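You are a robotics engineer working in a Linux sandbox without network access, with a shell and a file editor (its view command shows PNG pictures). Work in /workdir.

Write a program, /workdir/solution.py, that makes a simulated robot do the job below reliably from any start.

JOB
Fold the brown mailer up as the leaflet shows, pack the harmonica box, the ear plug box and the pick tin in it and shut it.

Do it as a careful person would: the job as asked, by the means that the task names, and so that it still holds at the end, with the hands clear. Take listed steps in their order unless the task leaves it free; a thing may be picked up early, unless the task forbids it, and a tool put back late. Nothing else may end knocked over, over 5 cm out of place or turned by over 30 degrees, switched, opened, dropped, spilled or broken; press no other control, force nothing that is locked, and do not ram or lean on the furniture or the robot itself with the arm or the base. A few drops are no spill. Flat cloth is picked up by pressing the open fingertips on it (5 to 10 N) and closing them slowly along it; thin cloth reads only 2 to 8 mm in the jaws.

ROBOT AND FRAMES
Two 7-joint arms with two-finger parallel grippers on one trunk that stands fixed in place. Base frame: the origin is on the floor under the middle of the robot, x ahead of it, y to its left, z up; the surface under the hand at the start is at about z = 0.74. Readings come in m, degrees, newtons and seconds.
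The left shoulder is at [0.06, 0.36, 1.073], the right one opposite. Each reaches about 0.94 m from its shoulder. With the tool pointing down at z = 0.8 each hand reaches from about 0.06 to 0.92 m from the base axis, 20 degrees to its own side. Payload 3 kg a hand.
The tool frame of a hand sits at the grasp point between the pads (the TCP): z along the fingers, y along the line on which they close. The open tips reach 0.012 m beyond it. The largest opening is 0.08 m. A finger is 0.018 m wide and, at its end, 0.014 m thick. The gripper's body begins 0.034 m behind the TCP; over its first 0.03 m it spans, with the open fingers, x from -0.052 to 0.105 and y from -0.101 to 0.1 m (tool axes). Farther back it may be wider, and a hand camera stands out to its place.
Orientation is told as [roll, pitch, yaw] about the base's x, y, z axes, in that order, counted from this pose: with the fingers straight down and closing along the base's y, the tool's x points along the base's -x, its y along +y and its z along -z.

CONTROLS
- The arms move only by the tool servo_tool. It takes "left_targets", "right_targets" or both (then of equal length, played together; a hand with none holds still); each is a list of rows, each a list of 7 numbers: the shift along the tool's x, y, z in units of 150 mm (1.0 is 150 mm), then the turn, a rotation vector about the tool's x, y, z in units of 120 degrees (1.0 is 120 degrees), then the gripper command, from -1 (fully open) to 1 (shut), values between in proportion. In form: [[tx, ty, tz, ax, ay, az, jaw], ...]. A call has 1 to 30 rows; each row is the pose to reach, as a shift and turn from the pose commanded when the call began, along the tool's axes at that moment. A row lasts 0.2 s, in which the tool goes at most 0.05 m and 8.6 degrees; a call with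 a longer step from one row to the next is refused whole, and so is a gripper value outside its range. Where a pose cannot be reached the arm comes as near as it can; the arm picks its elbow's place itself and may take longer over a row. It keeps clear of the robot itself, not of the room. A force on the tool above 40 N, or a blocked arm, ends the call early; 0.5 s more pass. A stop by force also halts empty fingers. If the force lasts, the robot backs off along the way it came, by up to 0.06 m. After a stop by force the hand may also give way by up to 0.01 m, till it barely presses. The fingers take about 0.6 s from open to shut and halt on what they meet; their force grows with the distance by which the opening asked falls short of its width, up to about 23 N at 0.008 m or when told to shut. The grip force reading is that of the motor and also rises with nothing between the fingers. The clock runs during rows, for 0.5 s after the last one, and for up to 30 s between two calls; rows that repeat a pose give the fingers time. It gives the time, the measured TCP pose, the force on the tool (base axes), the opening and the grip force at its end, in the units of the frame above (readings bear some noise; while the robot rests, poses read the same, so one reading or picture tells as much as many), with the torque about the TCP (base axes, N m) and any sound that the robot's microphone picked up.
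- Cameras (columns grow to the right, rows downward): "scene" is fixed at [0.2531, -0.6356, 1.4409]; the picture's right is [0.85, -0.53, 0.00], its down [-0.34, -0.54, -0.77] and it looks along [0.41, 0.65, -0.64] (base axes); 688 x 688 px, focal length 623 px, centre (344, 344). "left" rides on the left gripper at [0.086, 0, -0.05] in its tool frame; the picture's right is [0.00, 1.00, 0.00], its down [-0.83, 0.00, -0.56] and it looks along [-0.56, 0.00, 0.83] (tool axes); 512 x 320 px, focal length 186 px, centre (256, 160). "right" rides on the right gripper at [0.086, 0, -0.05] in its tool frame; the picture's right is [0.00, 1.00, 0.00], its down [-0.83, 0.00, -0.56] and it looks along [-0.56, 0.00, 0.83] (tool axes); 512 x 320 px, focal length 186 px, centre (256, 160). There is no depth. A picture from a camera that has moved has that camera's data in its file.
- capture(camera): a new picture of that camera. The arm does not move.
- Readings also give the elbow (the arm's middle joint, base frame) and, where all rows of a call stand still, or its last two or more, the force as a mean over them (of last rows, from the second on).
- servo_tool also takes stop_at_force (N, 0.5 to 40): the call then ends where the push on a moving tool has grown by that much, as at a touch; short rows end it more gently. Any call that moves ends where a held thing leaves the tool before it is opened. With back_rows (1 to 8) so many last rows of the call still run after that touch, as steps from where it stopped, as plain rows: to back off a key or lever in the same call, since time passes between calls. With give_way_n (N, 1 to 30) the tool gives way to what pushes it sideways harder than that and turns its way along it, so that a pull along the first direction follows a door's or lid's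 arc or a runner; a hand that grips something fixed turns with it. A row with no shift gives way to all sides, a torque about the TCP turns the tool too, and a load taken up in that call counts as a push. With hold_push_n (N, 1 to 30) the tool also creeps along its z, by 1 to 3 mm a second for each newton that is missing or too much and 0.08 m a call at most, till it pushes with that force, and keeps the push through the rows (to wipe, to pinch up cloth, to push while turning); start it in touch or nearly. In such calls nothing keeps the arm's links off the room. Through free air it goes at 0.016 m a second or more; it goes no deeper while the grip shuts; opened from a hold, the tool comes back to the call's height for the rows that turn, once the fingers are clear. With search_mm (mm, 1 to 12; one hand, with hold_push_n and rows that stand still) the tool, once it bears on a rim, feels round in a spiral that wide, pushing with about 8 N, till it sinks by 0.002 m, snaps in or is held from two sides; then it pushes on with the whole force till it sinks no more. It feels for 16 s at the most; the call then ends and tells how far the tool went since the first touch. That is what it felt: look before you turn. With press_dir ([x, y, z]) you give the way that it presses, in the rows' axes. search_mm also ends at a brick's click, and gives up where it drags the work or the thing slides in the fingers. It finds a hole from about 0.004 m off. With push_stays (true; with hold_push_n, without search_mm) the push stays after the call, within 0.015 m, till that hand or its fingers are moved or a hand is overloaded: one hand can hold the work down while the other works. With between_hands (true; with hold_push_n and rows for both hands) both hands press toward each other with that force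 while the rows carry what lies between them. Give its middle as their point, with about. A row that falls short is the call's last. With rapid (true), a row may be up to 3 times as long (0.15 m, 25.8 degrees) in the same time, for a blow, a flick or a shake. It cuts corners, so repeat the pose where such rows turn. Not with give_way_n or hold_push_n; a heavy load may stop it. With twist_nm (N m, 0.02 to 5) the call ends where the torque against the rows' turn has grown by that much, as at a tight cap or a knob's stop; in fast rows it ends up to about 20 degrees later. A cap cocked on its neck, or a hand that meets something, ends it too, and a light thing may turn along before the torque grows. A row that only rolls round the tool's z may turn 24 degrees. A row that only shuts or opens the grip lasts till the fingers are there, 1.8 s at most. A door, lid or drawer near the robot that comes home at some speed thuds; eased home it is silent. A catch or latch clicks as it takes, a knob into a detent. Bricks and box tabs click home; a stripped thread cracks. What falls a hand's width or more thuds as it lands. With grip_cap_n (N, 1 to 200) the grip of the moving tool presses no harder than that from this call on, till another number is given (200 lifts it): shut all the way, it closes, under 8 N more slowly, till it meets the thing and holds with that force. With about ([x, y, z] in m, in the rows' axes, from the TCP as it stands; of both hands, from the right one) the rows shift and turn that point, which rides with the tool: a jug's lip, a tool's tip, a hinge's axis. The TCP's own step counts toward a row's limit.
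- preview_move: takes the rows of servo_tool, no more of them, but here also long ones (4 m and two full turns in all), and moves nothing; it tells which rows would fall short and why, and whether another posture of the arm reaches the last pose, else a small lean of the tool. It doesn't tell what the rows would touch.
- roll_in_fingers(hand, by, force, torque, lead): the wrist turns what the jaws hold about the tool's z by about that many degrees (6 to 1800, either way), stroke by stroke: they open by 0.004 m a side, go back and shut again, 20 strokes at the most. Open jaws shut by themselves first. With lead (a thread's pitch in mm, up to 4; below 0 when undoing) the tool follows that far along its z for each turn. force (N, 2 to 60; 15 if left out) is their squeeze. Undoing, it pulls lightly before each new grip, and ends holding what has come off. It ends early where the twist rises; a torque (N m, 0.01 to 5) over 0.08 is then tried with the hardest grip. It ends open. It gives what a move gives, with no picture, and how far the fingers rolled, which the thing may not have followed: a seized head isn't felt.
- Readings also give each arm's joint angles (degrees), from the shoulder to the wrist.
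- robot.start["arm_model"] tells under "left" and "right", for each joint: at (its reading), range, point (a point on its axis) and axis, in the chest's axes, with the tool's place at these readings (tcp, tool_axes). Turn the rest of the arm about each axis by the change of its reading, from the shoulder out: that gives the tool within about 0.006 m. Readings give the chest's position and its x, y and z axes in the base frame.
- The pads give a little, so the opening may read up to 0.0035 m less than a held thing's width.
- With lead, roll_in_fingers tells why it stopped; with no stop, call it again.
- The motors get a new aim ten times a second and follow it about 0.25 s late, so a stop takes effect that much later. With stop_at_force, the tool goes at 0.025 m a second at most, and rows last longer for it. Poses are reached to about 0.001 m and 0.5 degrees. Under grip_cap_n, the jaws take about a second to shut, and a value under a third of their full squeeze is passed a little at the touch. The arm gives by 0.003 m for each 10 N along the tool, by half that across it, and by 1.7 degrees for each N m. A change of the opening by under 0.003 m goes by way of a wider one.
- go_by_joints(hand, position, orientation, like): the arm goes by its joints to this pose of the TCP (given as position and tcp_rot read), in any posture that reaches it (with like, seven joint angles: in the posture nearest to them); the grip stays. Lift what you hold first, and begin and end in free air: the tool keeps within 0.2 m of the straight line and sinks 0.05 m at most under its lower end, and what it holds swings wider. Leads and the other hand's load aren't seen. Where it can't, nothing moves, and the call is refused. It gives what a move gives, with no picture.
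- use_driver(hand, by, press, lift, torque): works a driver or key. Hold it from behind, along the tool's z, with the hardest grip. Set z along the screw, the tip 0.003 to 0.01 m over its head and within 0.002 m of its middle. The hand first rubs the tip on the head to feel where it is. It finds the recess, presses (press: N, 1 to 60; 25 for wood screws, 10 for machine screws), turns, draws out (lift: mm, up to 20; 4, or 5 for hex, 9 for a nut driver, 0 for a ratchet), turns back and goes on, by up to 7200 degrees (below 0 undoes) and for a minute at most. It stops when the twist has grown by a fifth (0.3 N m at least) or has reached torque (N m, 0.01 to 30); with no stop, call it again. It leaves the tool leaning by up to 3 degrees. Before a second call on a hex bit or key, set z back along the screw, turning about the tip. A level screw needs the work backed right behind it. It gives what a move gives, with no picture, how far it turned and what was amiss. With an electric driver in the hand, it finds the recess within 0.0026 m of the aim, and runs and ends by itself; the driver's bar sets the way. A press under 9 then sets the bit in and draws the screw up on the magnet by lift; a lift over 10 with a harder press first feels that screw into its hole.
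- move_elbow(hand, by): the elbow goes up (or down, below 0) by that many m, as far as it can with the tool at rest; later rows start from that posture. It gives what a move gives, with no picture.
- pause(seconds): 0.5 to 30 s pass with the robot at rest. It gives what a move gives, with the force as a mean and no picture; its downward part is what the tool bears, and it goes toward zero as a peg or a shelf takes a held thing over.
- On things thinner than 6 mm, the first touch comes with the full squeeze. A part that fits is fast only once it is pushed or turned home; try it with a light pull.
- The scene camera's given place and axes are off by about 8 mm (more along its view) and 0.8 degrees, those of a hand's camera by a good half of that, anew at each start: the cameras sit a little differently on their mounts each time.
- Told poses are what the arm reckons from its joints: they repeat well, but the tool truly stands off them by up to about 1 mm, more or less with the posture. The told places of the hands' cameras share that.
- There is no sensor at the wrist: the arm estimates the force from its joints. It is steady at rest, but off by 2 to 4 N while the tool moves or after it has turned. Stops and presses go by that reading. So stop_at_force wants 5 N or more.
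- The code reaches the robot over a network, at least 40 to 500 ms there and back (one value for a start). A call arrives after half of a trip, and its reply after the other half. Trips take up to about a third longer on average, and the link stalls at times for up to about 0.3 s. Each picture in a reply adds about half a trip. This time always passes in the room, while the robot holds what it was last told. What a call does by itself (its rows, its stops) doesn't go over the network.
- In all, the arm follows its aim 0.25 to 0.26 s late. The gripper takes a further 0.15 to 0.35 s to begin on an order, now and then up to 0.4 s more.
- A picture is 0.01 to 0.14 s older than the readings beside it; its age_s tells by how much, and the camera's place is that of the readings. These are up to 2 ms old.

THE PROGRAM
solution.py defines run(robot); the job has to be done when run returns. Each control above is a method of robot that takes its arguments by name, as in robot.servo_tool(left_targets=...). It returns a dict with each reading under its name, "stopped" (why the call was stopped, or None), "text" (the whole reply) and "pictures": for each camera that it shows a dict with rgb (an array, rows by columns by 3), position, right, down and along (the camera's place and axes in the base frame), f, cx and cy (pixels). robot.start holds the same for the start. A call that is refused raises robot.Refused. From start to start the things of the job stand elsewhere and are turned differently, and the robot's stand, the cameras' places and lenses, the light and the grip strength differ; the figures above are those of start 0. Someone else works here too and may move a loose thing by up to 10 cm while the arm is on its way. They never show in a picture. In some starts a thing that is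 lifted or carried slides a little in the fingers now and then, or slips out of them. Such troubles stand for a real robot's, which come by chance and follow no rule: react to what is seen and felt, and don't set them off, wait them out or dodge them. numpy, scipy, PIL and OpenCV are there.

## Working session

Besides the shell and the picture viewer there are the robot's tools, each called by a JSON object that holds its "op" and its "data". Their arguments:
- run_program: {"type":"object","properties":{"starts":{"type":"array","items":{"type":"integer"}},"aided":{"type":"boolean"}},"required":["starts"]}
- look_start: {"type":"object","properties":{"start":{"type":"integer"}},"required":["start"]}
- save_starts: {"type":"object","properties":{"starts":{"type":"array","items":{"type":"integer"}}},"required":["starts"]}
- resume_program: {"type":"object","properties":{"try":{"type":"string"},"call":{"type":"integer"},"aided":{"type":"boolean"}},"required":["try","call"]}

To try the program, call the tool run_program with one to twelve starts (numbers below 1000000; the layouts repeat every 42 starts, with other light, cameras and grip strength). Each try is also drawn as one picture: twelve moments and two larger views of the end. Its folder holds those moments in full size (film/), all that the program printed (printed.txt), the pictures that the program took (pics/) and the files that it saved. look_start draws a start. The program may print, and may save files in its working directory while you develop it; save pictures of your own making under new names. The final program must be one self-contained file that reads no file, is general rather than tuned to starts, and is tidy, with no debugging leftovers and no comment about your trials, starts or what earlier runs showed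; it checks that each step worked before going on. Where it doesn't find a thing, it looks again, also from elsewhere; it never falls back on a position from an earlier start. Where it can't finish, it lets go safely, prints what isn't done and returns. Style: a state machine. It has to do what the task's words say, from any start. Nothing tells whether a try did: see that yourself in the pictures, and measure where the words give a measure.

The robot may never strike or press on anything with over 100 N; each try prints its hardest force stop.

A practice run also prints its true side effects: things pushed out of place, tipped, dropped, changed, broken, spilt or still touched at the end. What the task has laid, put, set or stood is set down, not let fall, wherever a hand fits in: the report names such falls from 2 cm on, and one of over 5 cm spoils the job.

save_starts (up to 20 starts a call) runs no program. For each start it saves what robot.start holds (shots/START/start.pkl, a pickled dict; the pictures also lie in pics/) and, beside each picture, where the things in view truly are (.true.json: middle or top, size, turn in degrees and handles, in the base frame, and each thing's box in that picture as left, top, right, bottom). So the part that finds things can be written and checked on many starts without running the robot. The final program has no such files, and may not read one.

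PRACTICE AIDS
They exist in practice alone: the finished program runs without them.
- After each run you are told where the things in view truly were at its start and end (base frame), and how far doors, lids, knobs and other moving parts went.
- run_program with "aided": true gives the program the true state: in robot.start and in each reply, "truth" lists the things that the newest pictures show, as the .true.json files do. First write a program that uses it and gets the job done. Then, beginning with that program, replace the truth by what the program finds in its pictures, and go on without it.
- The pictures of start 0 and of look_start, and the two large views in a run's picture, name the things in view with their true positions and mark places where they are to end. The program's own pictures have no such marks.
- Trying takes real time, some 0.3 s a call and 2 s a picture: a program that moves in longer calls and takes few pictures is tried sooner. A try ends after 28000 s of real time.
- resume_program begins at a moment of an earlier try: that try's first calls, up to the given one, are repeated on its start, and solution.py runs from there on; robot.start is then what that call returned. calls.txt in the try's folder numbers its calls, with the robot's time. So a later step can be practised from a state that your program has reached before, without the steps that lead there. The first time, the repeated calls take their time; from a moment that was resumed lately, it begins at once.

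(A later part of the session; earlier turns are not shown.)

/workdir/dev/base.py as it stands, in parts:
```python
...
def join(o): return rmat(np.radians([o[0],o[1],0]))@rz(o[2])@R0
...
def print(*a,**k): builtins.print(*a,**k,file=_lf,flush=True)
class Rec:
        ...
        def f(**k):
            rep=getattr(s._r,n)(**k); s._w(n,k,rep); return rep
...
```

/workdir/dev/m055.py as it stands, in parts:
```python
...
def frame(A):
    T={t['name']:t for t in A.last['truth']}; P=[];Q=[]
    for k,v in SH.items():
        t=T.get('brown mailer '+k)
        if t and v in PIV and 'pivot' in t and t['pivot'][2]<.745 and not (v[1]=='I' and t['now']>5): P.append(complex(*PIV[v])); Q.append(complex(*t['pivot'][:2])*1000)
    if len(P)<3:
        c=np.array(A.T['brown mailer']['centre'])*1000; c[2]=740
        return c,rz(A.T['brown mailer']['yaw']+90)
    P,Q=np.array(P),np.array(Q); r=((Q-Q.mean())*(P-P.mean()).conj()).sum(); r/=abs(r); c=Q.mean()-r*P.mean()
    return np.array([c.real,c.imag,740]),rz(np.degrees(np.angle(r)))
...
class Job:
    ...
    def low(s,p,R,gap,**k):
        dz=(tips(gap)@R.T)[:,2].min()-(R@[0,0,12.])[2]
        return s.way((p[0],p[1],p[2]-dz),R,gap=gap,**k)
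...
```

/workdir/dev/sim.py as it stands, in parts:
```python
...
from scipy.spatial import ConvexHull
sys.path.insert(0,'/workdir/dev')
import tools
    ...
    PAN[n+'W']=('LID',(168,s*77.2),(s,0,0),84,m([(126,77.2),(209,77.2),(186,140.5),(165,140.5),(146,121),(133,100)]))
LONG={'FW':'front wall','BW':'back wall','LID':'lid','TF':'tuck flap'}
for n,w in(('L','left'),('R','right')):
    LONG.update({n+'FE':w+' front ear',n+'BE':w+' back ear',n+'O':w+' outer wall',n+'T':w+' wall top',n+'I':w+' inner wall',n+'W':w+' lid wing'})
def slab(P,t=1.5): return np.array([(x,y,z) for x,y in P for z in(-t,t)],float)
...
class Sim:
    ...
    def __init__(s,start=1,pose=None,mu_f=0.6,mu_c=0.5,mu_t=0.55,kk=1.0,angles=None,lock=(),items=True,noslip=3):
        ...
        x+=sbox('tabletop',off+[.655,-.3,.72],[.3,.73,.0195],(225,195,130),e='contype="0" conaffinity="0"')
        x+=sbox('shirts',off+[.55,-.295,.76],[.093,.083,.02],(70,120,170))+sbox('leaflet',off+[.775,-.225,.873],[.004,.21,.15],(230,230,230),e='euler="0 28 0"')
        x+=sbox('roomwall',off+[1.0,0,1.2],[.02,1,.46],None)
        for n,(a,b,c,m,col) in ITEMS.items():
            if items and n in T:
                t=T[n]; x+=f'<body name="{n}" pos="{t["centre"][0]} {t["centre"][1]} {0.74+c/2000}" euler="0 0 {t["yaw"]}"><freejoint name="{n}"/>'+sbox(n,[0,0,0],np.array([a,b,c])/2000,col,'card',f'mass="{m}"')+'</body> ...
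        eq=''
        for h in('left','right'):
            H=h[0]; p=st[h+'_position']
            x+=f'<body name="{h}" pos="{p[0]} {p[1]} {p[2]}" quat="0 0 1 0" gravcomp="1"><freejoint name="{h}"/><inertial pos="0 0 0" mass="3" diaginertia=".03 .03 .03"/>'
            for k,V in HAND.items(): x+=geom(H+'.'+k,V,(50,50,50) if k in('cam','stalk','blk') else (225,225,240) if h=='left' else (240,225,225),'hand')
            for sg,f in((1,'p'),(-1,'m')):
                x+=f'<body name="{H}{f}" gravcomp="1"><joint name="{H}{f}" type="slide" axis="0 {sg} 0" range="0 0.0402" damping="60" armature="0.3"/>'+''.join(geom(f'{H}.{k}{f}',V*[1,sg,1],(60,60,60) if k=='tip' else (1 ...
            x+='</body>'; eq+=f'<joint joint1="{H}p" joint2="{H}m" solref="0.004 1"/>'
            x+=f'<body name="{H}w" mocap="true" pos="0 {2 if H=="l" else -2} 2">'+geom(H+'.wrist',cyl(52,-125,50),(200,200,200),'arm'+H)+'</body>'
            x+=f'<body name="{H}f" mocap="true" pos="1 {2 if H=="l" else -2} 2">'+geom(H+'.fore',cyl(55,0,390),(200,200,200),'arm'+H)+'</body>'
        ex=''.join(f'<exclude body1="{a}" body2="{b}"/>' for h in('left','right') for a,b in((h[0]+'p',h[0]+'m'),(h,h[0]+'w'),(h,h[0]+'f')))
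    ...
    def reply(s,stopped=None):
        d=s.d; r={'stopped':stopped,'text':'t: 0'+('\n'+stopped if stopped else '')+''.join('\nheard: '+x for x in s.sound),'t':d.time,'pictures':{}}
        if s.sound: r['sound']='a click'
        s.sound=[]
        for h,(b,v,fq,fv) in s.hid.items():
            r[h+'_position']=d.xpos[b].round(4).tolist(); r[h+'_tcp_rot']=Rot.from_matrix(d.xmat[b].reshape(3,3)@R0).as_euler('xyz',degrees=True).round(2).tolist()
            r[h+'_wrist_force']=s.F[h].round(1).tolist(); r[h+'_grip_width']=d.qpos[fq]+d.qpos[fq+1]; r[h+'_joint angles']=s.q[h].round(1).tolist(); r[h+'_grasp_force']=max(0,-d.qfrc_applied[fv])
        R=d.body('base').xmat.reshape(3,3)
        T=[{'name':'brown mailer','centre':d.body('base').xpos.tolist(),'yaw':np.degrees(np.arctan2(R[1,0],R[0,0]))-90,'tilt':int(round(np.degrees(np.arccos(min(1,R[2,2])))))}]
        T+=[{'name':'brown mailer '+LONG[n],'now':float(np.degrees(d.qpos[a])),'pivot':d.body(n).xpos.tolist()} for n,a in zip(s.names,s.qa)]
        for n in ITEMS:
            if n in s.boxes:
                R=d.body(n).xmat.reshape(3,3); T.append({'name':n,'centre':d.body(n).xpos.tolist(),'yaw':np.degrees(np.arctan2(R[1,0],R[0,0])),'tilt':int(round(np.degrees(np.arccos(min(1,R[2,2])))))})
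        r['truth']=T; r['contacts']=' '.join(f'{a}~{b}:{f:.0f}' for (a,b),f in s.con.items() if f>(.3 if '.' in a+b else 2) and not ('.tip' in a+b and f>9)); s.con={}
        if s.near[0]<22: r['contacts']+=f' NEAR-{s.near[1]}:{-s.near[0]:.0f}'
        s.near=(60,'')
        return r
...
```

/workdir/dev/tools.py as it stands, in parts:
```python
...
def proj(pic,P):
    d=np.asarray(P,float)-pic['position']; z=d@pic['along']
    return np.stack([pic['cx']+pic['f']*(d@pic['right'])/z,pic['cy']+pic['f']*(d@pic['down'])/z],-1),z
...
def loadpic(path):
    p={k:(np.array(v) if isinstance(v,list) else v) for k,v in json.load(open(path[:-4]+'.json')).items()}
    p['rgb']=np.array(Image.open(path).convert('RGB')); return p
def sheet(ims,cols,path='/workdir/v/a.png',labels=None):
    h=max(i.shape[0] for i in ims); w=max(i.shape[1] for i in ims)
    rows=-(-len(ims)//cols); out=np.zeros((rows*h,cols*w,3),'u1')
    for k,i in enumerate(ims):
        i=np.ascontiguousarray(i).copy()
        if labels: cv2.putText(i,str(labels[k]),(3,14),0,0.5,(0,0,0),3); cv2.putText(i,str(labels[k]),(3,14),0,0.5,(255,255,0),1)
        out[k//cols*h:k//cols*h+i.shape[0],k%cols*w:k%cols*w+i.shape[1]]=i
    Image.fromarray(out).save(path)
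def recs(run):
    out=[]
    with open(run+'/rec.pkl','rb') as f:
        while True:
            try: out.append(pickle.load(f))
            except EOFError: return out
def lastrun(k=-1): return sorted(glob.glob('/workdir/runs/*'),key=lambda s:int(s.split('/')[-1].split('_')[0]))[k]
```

```bash
cd /workdir; mkdir -p src; cat > src/a_head.py <<'E'
"""Fold the brown mailer, pack the three things in it and shut it.

Lengths are in mm and angles in degrees.  The mailer's own frame lies on the table under the
middle of its floor: X points to the lid, Y to the left.  A side is +1 (left) or -1 (right).
"""
import re
from collections import namedtuple

import cv2
import numpy as np
from scipy.optimize import least_squares
from scipy.spatial.transform import Rotation

TABLE = 740.0
HANDS = ('left', 'right')
LEFT, RIGHT = 1, -1
DOWN = np.diag([-1.0, 1.0, -1.0])       # tool axes with the fingers straight down
TIP = np.array([0.0, 0.0, 12.0])        # middle of the fingertips in the tool frame


# ---------------------------------------------------------------- geometry

def sind(a):
    return np.sin(np.radians(a))


def cosd(a):
    return np.cos(np.radians(a))


def unit(a):
    return np.array([cosd(a), sind(a)])


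def wrap(a, middle=0.0, period=360.0):
    return (a - middle + period / 2) % period - period / 2 + middle


def turn_by(vector):
    return cv2.Rodrigues(np.radians(np.asarray(vector, float)))[0]


def turn_of(matrix):
    return Rotation.from_matrix(matrix).as_rotvec(degrees=True)


def rx(a):
    return turn_by((a, 0, 0))


def ry(a):
    return turn_by((0, a, 0))


def rz(a):
    return turn_by((0, 0, a))


def span(a, b, step):
    """Values from a to b, both included, at most step apart."""
    return np.linspace(a, b, 2 + int(abs(b - a) / step))


def corners(low, high):
    return np.array([(x, y, z) for x in (low[0], high[0]) for y in (low[1], high[1])
                     for z in (low[2], high[2])], float)


def hand_on(side):
    return 'left' if side == LEFT else 'right'


def hand_boxes(gap):
    """The hand as boxes (low and high corner) in its tool frame; the first four are fingers."""
    g = gap / 2
    return np.array([
        [(-9, g, -7), (9, g + 14, 12)], [(-9, -g - 14, -7), (9, -g, 12)],
        [(-11, g + 5, -36), (11, g + 26, -7)], [(-11, -g - 26, -36), (11, -g - 5, -7)],
        [(-24, -103, -108), (24, 103, -34)],        # body
        [(-52, -16, -86), (-24, 16, -45)],          # block behind the body
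        [(67, -14, -69), (105, 14, -31)],           # camera
        [(-44, -44, -290), (44, 44, -108)]], float)  # last link

E
cat > src/b_blank.py <<'E'

# ---------------------------------------------------------------- the mailer

Panel = namedtuple('Panel', 'parent crease outline')


def both_halves(half):
    return half + [(x, -y) for x, y in half[::-1]]


def blank_panels():
    """The flat blank.  A panel folds up by a right-handed turn about its crease."""
    panels = {
        'floor': Panel(None, None, both_halves([(-49, 88.2), (49, 88.2)])),
        'front': Panel('floor', [(-49, -84.8), (-49, 84.8)], both_halves(
            [(-112, 3), (-116, 9), (-122.4, 11), (-122.4, 84.8), (-49, 84.8)])),
        'back': Panel('floor', [(49, 84.8), (49, -84.8)],
                      both_halves([(49, 84.8), (122.1, 84.8)])),
        'lid': Panel('back', [(122.1, 77.2), (122.1, -77.2)],
                     both_halves([(122.1, 77.2), (216.6, 77.2)])),
        'flap': Panel('lid', [(216.6, 72), (216.6, -72)],
                      both_halves([(216.6, 72), (257, 72), (267, 70), (275, 65), (280, 57),
                                   (282, 47)]))}
    ear = [(52.5, 84.8), (52.5, 125), (56, 129), (104, 129), (119, 104), (119.5, 84.8)]
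    left_side = {
        'front ear': ('front', 84.8, -119.5, -52.5, [(-x, y) for x, y in ear[::-1]]),
        'back ear': ('back', 84.8, 52.5, 119.5, ear),
        'wing': ('lid', 77.2, 126, 209, [(126, 77.2), (133, 100), (146, 121), (165, 140.5),
                                         (186, 140.5), (209, 77.2)]),
        'outer': ('floor', 88.2, -49, 49,
                  [(-50.5, 88.2), (-50.5, 161.3), (50.5, 161.3), (50.5, 88.2)]),
        'top': ('outer', 161.3, -46, 46, [(-46, 161.3), (-46, 168.1), (46, 168.1), (46, 161.3)]),
        'inner': ('top', 168.1, -46, 46,
                  [(-46, 168.1), (-43, 239.3), (-11, 239.3), (-9, 242), (9, 242), (11, 239.3),
                   (43, 239.3), (46, 168.1)])}
    for side in (LEFT, RIGHT):
        for name, (parent, y, x0, x1, outline) in left_side.items():
            prefix = hand_on(side) + ' '
            panels[prefix + name] = Panel(parent if parent in panels else prefix + parent,
                                          [(x0, side * y), (x1, side * y)][::side],
                                          [(px, side * py) for px, py in outline][::side])
    return panels


PANELS = blank_panels()
NAMES = list(PANELS)
SLOTS = [[(x, side * y) for x, y in ((-11, 79.2), (11, 79.2), (11, 83.6), (-11, 83.6))][::side]
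         for side in (LEFT, RIGHT)]
POSE = ['x', 'y', 'yaw', 'z', 'roll', 'pitch']


class Blank:
    """Which panel covers each spot of the flat blank, and points along its cuts and creases."""
    SCALE, BORDER = 4, 300

    def __init__(self):
        self.map = np.full((2 * self.SCALE * self.BORDER,) * 2, 255, np.uint8)
        loops = [(i, panel.outline) for i, panel in enumerate(PANELS.values())]
        for label, loop in loops + [(255, slot) for slot in SLOTS]:
            cells = np.round((np.array(loop)[:, ::-1] + self.BORDER) * self.SCALE)
            cv2.fillPoly(self.map, [cells.astype(np.int32)], label)
        rows = []
        for i, loop in loops + [(0, slot) for slot in SLOTS]:
            for a, b in zip(loop, loop[1:] + loop[:1]):
                for p, along in self.points_on(a, b):
                    if self.panel_at(p + 0.8 * np.array([-along[1], along[0]])) == 255:
                        rows += [(i, 0, *p, z, *along, 0) for z in (-1.5, 1.5)]
        for i, panel in list(enumerate(PANELS.values()))[1:]:
            for p, along in self.points_on(*panel.crease):
                rows += [(i, 1, *p, z, *along, 0) for z in (-1.5, 1.5)]
        rows = np.array(rows)
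        self.panel, self.on_crease = rows[:, 0].astype(int), rows[:, 1] > 0
        self.points, self.along = rows[:, 2:5], rows[:, 5:]
        self.across = np.cross([0, 0, 1], self.along)

    @staticmethod
    def points_on(a, b, step=5.0):
        a, b = np.array(a, float), np.array(b, float)
        length = np.linalg.norm(b - a)
        count = int(round(length / step))
        return [(a + (b - a) * (k + 0.5) / count, (b - a) / length) for k in range(count)]

    def panel_at(self, p):
        cell = np.clip(np.round((p + self.BORDER) * self.SCALE), 0, len(self.map) - 1).astype(int)
        return self.map[cell[..., 0], cell[..., 1]]

    @staticmethod
    def frames(state):
        """Turn and shift of each panel, from the flat blank to the base frame."""
        turns = [rz(state['yaw']) @ turn_by((state['roll'], state['pitch'], 0))]
        shifts = [np.array([state['x'], state['y'], TABLE + 1.5 + state['z']])]
        for name in NAMES[1:]:
            parent = NAMES.index(PANELS[name].parent)
            a, b = (np.array([*end, 0.0]) for end in PANELS[name].crease)
            turns.append(turns[parent] @ turn_by(np.sign(b - a) * state[name]))
            shifts.append(shifts[parent] + (turns[parent] - turns[-1]) @ a)
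        return np.array(turns), np.array(shifts)

    def edges(self, state):
        """The edge points and their directions in the base frame, and which of them are sharp."""
        turns, shifts = self.frames(state)
        fold = np.array([0.0] + [state[name] for name in NAMES[1:]])[self.panel]
        half = np.clip(fold, -130, 130) / 2 * self.on_crease
        depth = self.points[:, 2] / np.where(self.points[:, 2] * half > 0, cosd(half), 1)
        flat = self.points + self.across * (depth * sind(half))[:, None]
        flat[:, 2] = depth * cosd(half)
        return (np.einsum('nij,nj->ni', turns[self.panel], flat) + shifts[self.panel],
                np.einsum('nij,nj->ni', turns[self.panel], self.along),
                ~self.on_crease | (abs(fold) > 25))

    def hides(self, state, eye, points):
        """Which of the points the card hides from the eye."""
        hidden = np.zeros(len(points), bool)
        for i, (turn, shift) in enumerate(zip(*self.frames(state))):
            e, p = (eye - shift) @ turn, (points - shift) @ turn
            behind = p[:, 2] * e[2] < 0
            p = p[behind]
            crossing = p + (e - p) * (p[:, 2] / (p[:, 2] - e[2]))[:, None]
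            hidden[behind] |= self.panel_at(crossing[:, :2]) == i
        return hidden


BLANK = Blank()

E
cat > src/c_vision.py <<'E'

# ---------------------------------------------------------------- seeing

MOUNT = {hand: [f'{hand} camera {k}' for k in ('x', 'y', 'z', 'rx', 'ry', 'rz', 'lens', 'k1')]
         for hand in HANDS}
MOUNT_DOUBT = (4, 4, 4, 0.5, 0.5, 0.5, 1.0, 1.0)
# Brightness, warmth and yellowness of a log colour, each scaled to the grain of a picture.
CHANNELS = np.float32([[15, 15, 15], [80, 0, -80], [-73, 140, -67]])
Fit = namedtuple('Fit', 'state doubt support')


class View:
    """A picture from a hand camera, with the places of both hands at that moment."""

    def __init__(self, hand, picture, hands):
        self.hand, self.hands = hand, hands
        self.rgb = np.asarray(picture['rgb'])
        self.eye = np.array(picture['position']) * 1000
        self.axes = np.array([picture[k] for k in ('right', 'down', 'along')]).T
        self.focal, self.middle = picture['f'], np.array([picture['cx'], picture['cy']]) - 0.5
        self.size = np.array(self.rgb.shape[1::-1])
        self.colour = cv2.GaussianBlur(self.rgb.astype(np.float32), (0, 0), 0.6) + 8

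    def camera(self, state):
        """Place, axes and focal length, corrected by what is known of the camera's mount."""
        fix = np.array([state[k] for k in MOUNT[self.hand]])
        return (self.eye + self.axes @ fix[:3], self.axes @ turn_by(fix[3:6]),
                self.focal * (1 + fix[6] / 100))

    def project(self, state, points):
        eye, axes, focal = self.camera(state)
        p = (points - eye) @ axes
        q = p[..., :2] / np.maximum(p[..., 2:], 1e-3)
        q = q * (1 + state[self.hand + ' camera k1'] / 100 * np.minimum((q * q).sum(-1, keepdims=True), 4))
        return self.middle + focal * q

    def shows(self, state, points):
        """Which of the points lie in the picture and not behind a hand."""
        eye, axes, _ = self.camera(state)
        pixel = self.project(state, points)
        seen = ((pixel > 4) & (pixel < self.size - 5)).all(1) & ((points - eye) @ axes[:, 2] > 25)
        for hand, (tcp, tool, gap) in self.hands.items():
            e, ray = (eye - tcp) @ tool, (points[seen] - eye) @ tool + 1e-9
            boxes = hand_boxes(gap)[:4 if hand == self.hand else None] + [[-3], [3]]
            reach = (boxes[:, :, None] - e) / ray
            enter, leave = reach.min(1).max(2), reach.max(1).min(2)
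            seen[seen] = ~((enter < leave) & (enter < 1) & (leave > 0)).any(0)
        return seen

    def steps_near(self, pixel, tangent, reach=30):
        """Sharp colour steps beside edge points: offsets in pixels, and strengths from 0 to 1."""
        normal = tangent[:, ::-1] * [-1, 1]
        offsets = np.arange(-reach - 2, reach + 3)
        grid = (pixel[:, None, None] + normal[:, None, None] * offsets[:, None, None]
                + tangent[:, None, None] * np.linspace(-3, 3, 5)[:, None]).astype(np.float32)
        patch = cv2.remap(self.colour, grid.reshape(len(pixel), -1, 2), None, cv2.INTER_LINEAR,
                          borderMode=cv2.BORDER_REPLICATE).reshape(*grid.shape[:3], 3)
        line = patch.mean(2)
        level = cv2.blur(line, (7, 1))[:, 1:-1]
        across = np.linalg.norm(((line[:, 2:] - line[:, :-2]) / level) @ CHANNELS.T, axis=2)
        along = np.linalg.norm(((patch[:, 1:-1, -1] - patch[:, 1:-1, 0]) / level) @ CHANNELS.T,
                               axis=2) / 3
        before, here, after = across[:, :-2], across[:, 1:-1], across[:, 2:]
        floor = cv2.erode(across, np.ones((1, 7))) + 0.7 * along
        height = np.maximum(across - floor, 0)[:, 1:-1] * ((here > before) & (here >= after))
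        shift = 0.5 * (after - before) / np.maximum(2 * here - before - after, 1e-3)
        rival = 0.3 * cv2.dilate(height, np.ones((1, 9))) + 2.0
        strength = height ** 2 / (height ** 2 + rival ** 2)
        best = np.argsort(-strength, axis=1)[:, :10]
        return (np.take_along_axis(offsets[2:-2] + np.clip(shift, -0.5, 0.5), best, 1),
                np.take_along_axis(strength, best, 1))


def edge_evidence(views, state, keys):
    """For each edge point in view: its panel, how the keys move it, and the steps beside it."""
    points, along, sharp = BLANK.edges(state)
    nudged = [{**state, key: state[key] + 0.1} for key in keys]
    moved = [points if 'camera' in key else BLANK.edges(other)[0]
             for key, other in zip(keys, nudged)]
    parts = [(np.zeros(0, int), np.zeros((0, len(keys))), np.zeros((0, 10)), np.zeros((0, 10)))]
    for view in views:
        seen = sharp & view.shows(state, points)
        seen[seen] = ~BLANK.hides(state, view.camera(state)[0], points[seen])
        pixel = view.project(state, points)
        tangent = view.project(state, points + along) - pixel
        length = np.linalg.norm(tangent, axis=1, keepdims=True)
        seen &= length[:, 0] > 0.2
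        if seen.any():
            pixel, tangent = pixel[seen], tangent[seen] / length[seen]
            normal = tangent[:, ::-1] * [-1, 1]
            slope = [((view.project(other, p[seen]) - pixel) * normal).sum(1) / 0.1
                     for other, p in zip(nudged, moved)]
            parts.append((BLANK.panel[seen], np.reshape(slope, (len(keys), len(pixel))).T,
                          *view.steps_near(pixel, tangent)))
    return [np.concatenate(part) for part in zip(*parts)]


def edge_support(views, state):
    """For each panel, how well a step in the pictures backs each of its edge points in view."""
    panel, _, offset, strength = edge_evidence(views, state, [])
    backed = (strength * np.exp(-0.5 * (offset / 1.2) ** 2)).max(1, initial=0)
    return {name: backed[panel == i] for i, name in enumerate(NAMES)}


def fit_mailer(views, guess, doubt):
    """Match the model's edges to the pictures.  doubt tells how far each value may be off."""
    keys = list(doubt)
    sigma, prior = np.array([doubt[k] for k in keys]), np.array([guess[k] for k in keys])
    state, values = dict(guess), prior.copy()
    starts = np.random.default_rng(0).normal(size=(12, len(keys))) * sigma * 1.2
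    starts[0] = 0
    for blur in (0.6, 0.2, 0.05):
        _, slope, offset, strength = edge_evidence(views, state, keys)
        spread = ((slope * sigma) ** 2).sum(1)
        results = []
        for step in starts:
            for width in blur * 0.7 ** np.arange(10):
                variance = (0.6 + width ** 2 * spread)[:, None]
                near = strength * np.exp(-0.5 * (offset - (slope @ step)[:, None]) ** 2 / variance)
                weight = 0.15 * near / (near.sum(1, keepdims=True) + 0.25) / variance
                normal = (slope.T * weight.sum(1)) @ slope + np.diag(sigma ** -2.0)
                step = np.linalg.solve(normal, slope.T @ (weight * offset).sum(1)
                                       + (prior - values) / sigma ** 2)
            score = near.max(1, initial=0).sum() - (((values + step - prior) / sigma) ** 2).sum()
            results.append((score, step, normal))
        _, step, normal = max(results, key=lambda result: result[0])
        values += step
        state.update(zip(keys, values))
        starts = starts[:4] * 0.4
    left = np.sqrt(np.diag(np.linalg.inv(normal)))
    return Fit(state, dict(zip(keys, left)), edge_support(views, state))

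E
cat > dev/vt.py <<'E'
import sys,os,time; sys.path.insert(0,'/workdir/dev')
os.environ['OPENBLAS_NUM_THREADS']='1'
from tools import *
import tools
np.set_printoptions(precision=2,suppress=True,linewidth=200)
def src(upto='z'): return ''.join(open(f).read() for f in sorted(glob.glob('/workdir/src/*.py')) if os.path.basename(f)[0]<=upto)
exec(compile(src(os.environ.get('UPTO','d')),'sol','exec'))
LONGN={'front':'front wall','back':'back wall','lid':'lid','flap':'tuck flap'}
for h in HANDS: LONGN.update({h+' front ear':h+' front ear',h+' back ear':h+' back ear',h+' wing':h+' lid wing',h+' outer':h+' outer wall',h+' top':h+' wall top',h+' inner':h+' inner wall'})
def zero(): return {k:0. for k in POSE+NAMES[1:]+MOUNT['left']+MOUNT['right']}
def hands_of(r): return {h:(np.array(r[h+'_position'])*1000,Rotation.from_euler('xyz',r[h+'_tcp_rot'],degrees=True).as_matrix()@DOWN,r[h+'_grip_width']*1000) for h in HANDS}
def true_state(T,fresh=None):
    s=zero(); m=T['brown mailer']; s.update(x=m['centre'][0]*1000,y=m['centre'][1]*1000,yaw=wrap(m['yaw']+90),tilt=m['tilt'])
    for k,n in LONGN.items():
        if 'brown mailer '+n in T: s[k]=T['brown mailer '+n]['now']
    P=[];Q=[]
    for k,n in LONGN.items():
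        t=(fresh or T).get('brown mailer '+n)
        if t:
            z=dict(s,x=0,y=0,yaw=0); R,sh=BLANK.frames(z); i=NAMES.index(k); p=R[i]@[*np.mean(PANELS[k].crease,0),0]+sh[i]
            if 'ear' not in k and 'wing' not in k and p[2]<750: P.append(complex(*p[:2])); Q.append(complex(*t['pivot'][:2])*1000)
    if len(P)>2:
        P,Q=np.array(P+[0]),np.array(Q+[complex(s['x'],s['y'])]); r=((Q-Q.mean())*(P-P.mean()).conj()).sum(); r/=abs(r); c=Q.mean()-r*P.mean(); s.update(x=c.real,y=c.imag,yaw=np.degrees(np.angle(r)))
    return s
def groups(run):
    """[(call, [views], truth dict, fresh truth)] for each bunch of captures"""
    run=glob.glob('/workdir/runs/'+run+'*')[0]; R=recs(run); fs=[f for f in sorted(glob.glob(run+'/pics/*.png')) if not os.path.basename(f).startswith('000')]
    caps=[i for i,(n,k,r) in enumerate(R) if n=='capture']; fs=fs[len(fs)-len(caps):]; F=dict(zip(caps,fs)); last={}; T={}; out=[]
    for i,(n,k,r) in enumerate(R):
        last.update(r); T.update({t['name']:t for t in r.get('truth') or []})
        if n!='capture': continue
        if not out or R[i-1][0]!='capture': out.append([i,[],None,{}])
        out[-1][2]=dict(T); out[-1][3].update({t['name']:t for t in r.get('truth') or []})
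        if k['camera']!='scene': v=View(k['camera'],loadpic(F[i]),hands_of(last)); v.file=F[i]; out[-1][1].append(v)
    return out
def overlay(v,st,z=1.9):
    im=cv2.resize(np.clip((v.rgb/255.)**.8*280,0,255).astype('u1'),None,fx=z,fy=z,interpolation=cv2.INTER_CUBIC)
    P,al,sharp=BLANK.edges(st); seen=sharp&v.shows(st,P); seen[seen]=~BLANK.hides(st,v.camera(st)[0],P[seen])
    if not seen.any(): return im
    px=v.project(st,P[seen]); t=v.project(st,(P+al)[seen])-px; t/=np.linalg.norm(t,axis=1,keepdims=True); o,w=v.steps_near(px,t); b=(w*np.exp(-.5*(o/1.2)**2)).max(1)
    for p,k in zip(px,b): cv2.circle(im,tuple(np.round(((p+.5)*z-.5)*16).astype(int)),14,(0,255,0) if k>.35 else (255,0,255),-1,cv2.LINE_AA,4)
    return im
def mount_doubt(*hs): return {k:d for h in hs for k,d in zip(MOUNT[h],MOUNT_DOUBT)}
def sup(f): a=np.concatenate(list(f.support.values())); return f'{a.mean():.2f}/{len(a)}'
E
cat > tmp/t1.py <<'E'
from vt import *
G=groups('054_start10'); print([g[0] for g in G])
V=G[0][1]+G[1][1]; tr=true_state(G[1][2]); g=dict(tr)
for v in V:
    p,R,_=v.hands[v.hand]; print(v.hand,(v.eye-p)@R,turn_of(R.T@v.axes))
t=time.time(); f=fit_mailer(V,g,dict(x=4,y=4,yaw=1.5,**mount_doubt(*HANDS))); print(time.time()-t,sup(f))
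for k in f.doubt: print(k,'%.2f +-%.2f'%(f.state[k]-tr[k],f.doubt[k]),end='; ')
sheet([overlay(v,f.state) for v in V[:4]],2)
E
PYTHONPATH=dev python3 tmp/t1.py
```

```text
Traceback (most recent call last):
  File "/workdir/tmp/t1.py", line 1, in <module>
    from vt import *
  File "/workdir/dev/vt.py", line 3, in <module>
    from tools import *
  File "/workdir/dev/tools.py", line 1, in <module>
    import pickle,json,glob,numpy as np,cv2
ModuleNotFoundError: No module named 'cv2'
```

View /workdir/v/a.png

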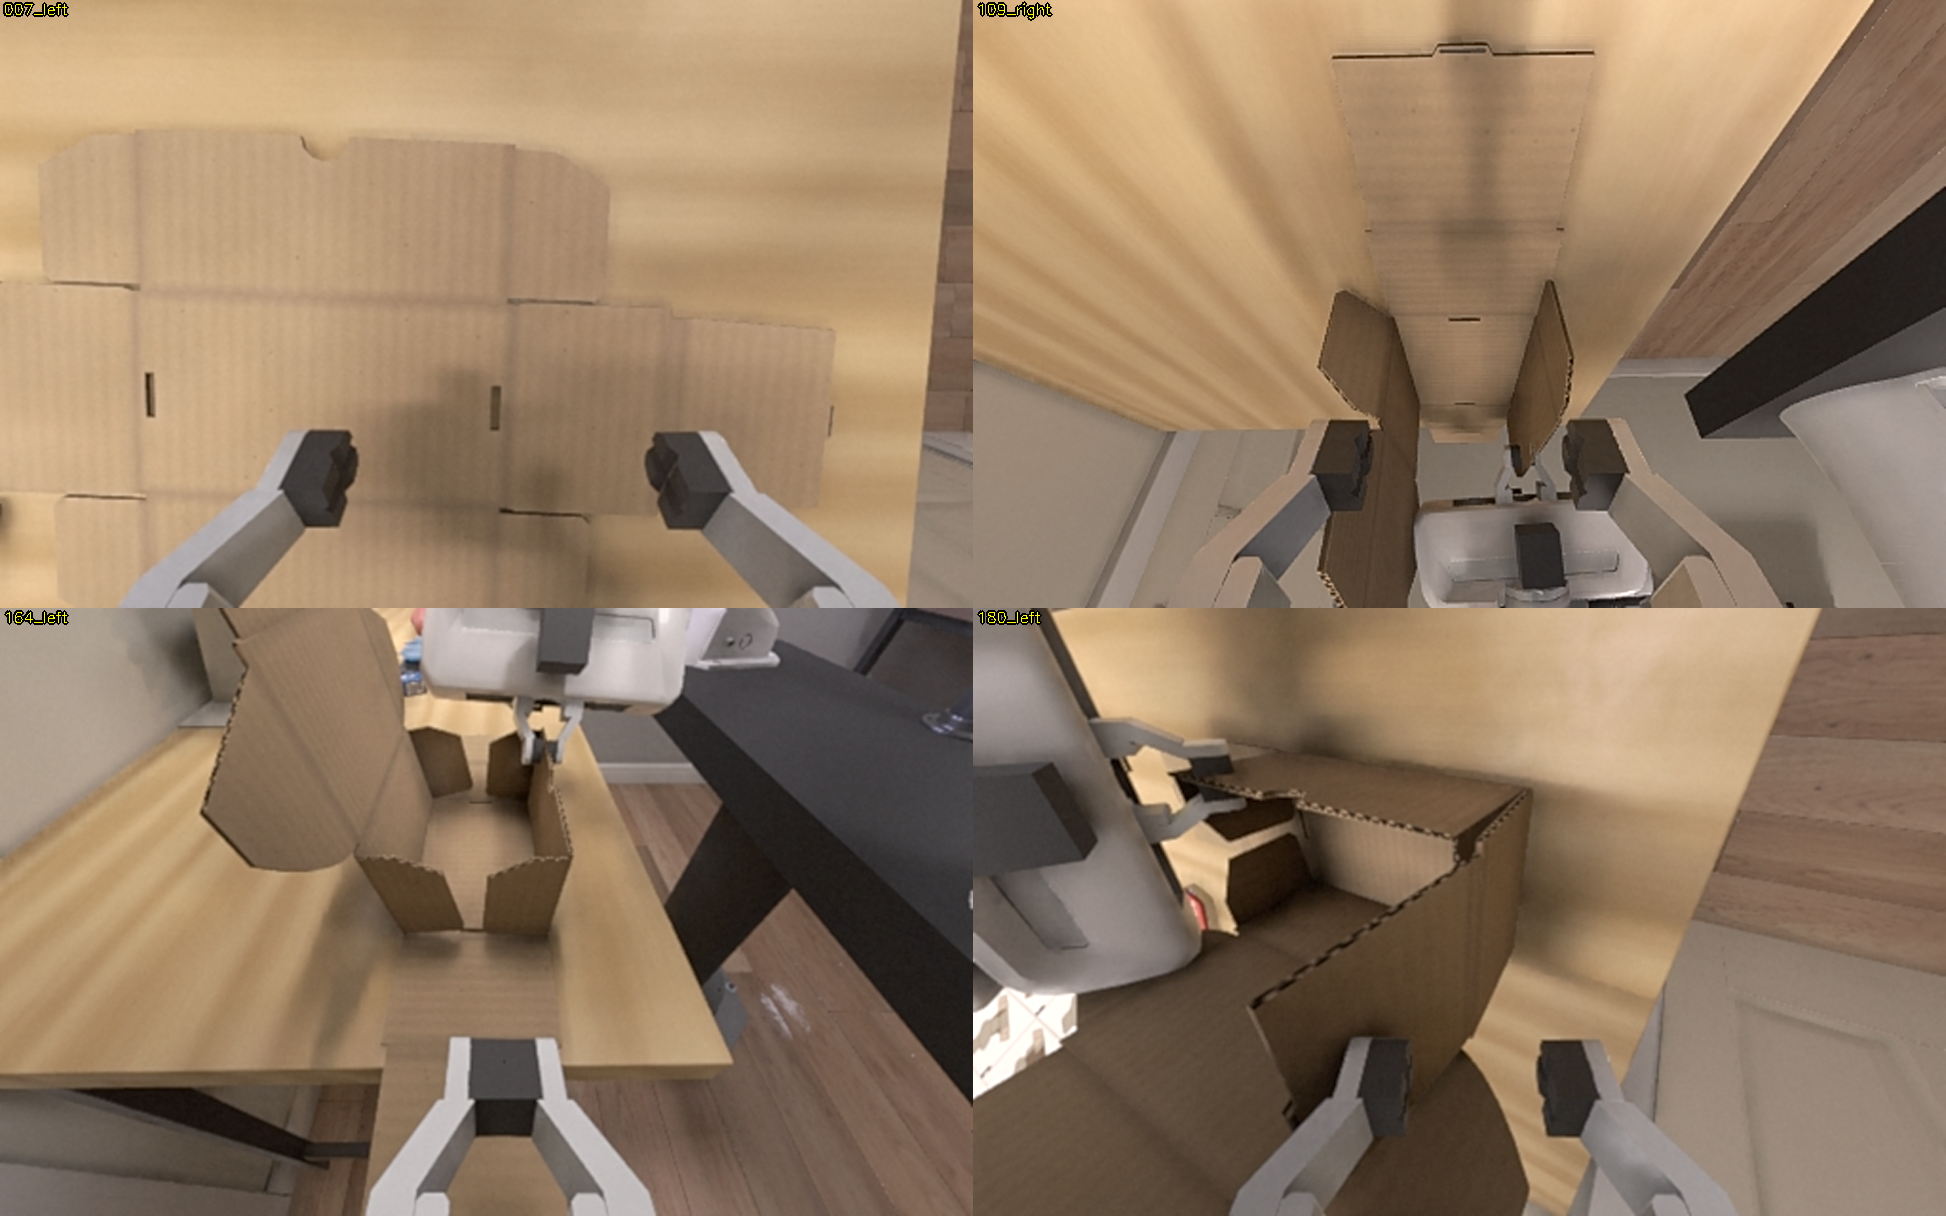

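```bash
cd /workdir && ls . dev src tmp runs 2>/dev/null | head -150
```

```text
.:
dev
pics
runs
shots
solution.py
src
start0
tmp
v

dev:
base.py
e1.py
e10.py
e11.py
e12.py
e13.py
e14.py
e15.py
e16.py
e17.py
e18.py
e19.py
e2.py
e20.py
e21.py
e22.py
e23.py
e3.py
e4.py
e5.py
e6.py
e7.py
e8.py
e9.py
f.sh
fitik.py
g.sh
j.py
k.py
last.sh
lay.py
lg.sh
ls.py
m.py
m055.py
mk.sh
pics.py
sim.py
sweep.py
tools.py
vt.py

runs:
003_start1
004_start7
005_start7
006_start7
007_start7
008_start7
009_start7
010_start30
011_start30
012_start7
013_start7
014_start7
015_start7
016_start7
017_start7
018_start7
019_start7
020_start7
021_start7
022_start7
023_start7
024_start1
024_start7
025_start7
026_start7
027_start7
028_start1
029_start7
030_start7
031_start7
032_start7
033_start7
034_start7
035_start7
036_start7
037_start7
038_start7
039_start7
040_start7
041_start7
042_start7
043_start7
044_start7
045_start22
046_start19
047_start29
048_start29
049_start29
050_start29
051_start10
051_start29
052_start29
053_start29
054_start10
054_start29
055_start10

src:
a_head.py
b_blank.py
c_vision.py

tmp:
arm.py
back1.js
back1.path
back1.st
back2.js
back2.path
back2.st
back3.js
back3.path
back3.st
close.js
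close.path
close.st
ears_l.js
ears_l.path
ears_l.st
ears_r.js
ears_r.path
ears_r.st
front.js
front.path
front.st
grip_l.js
grip_l.st
grip_r.js
grip_r.st
ik.py
lid_back.js
lid_back.path
lid_back.st
lock_l.js
```

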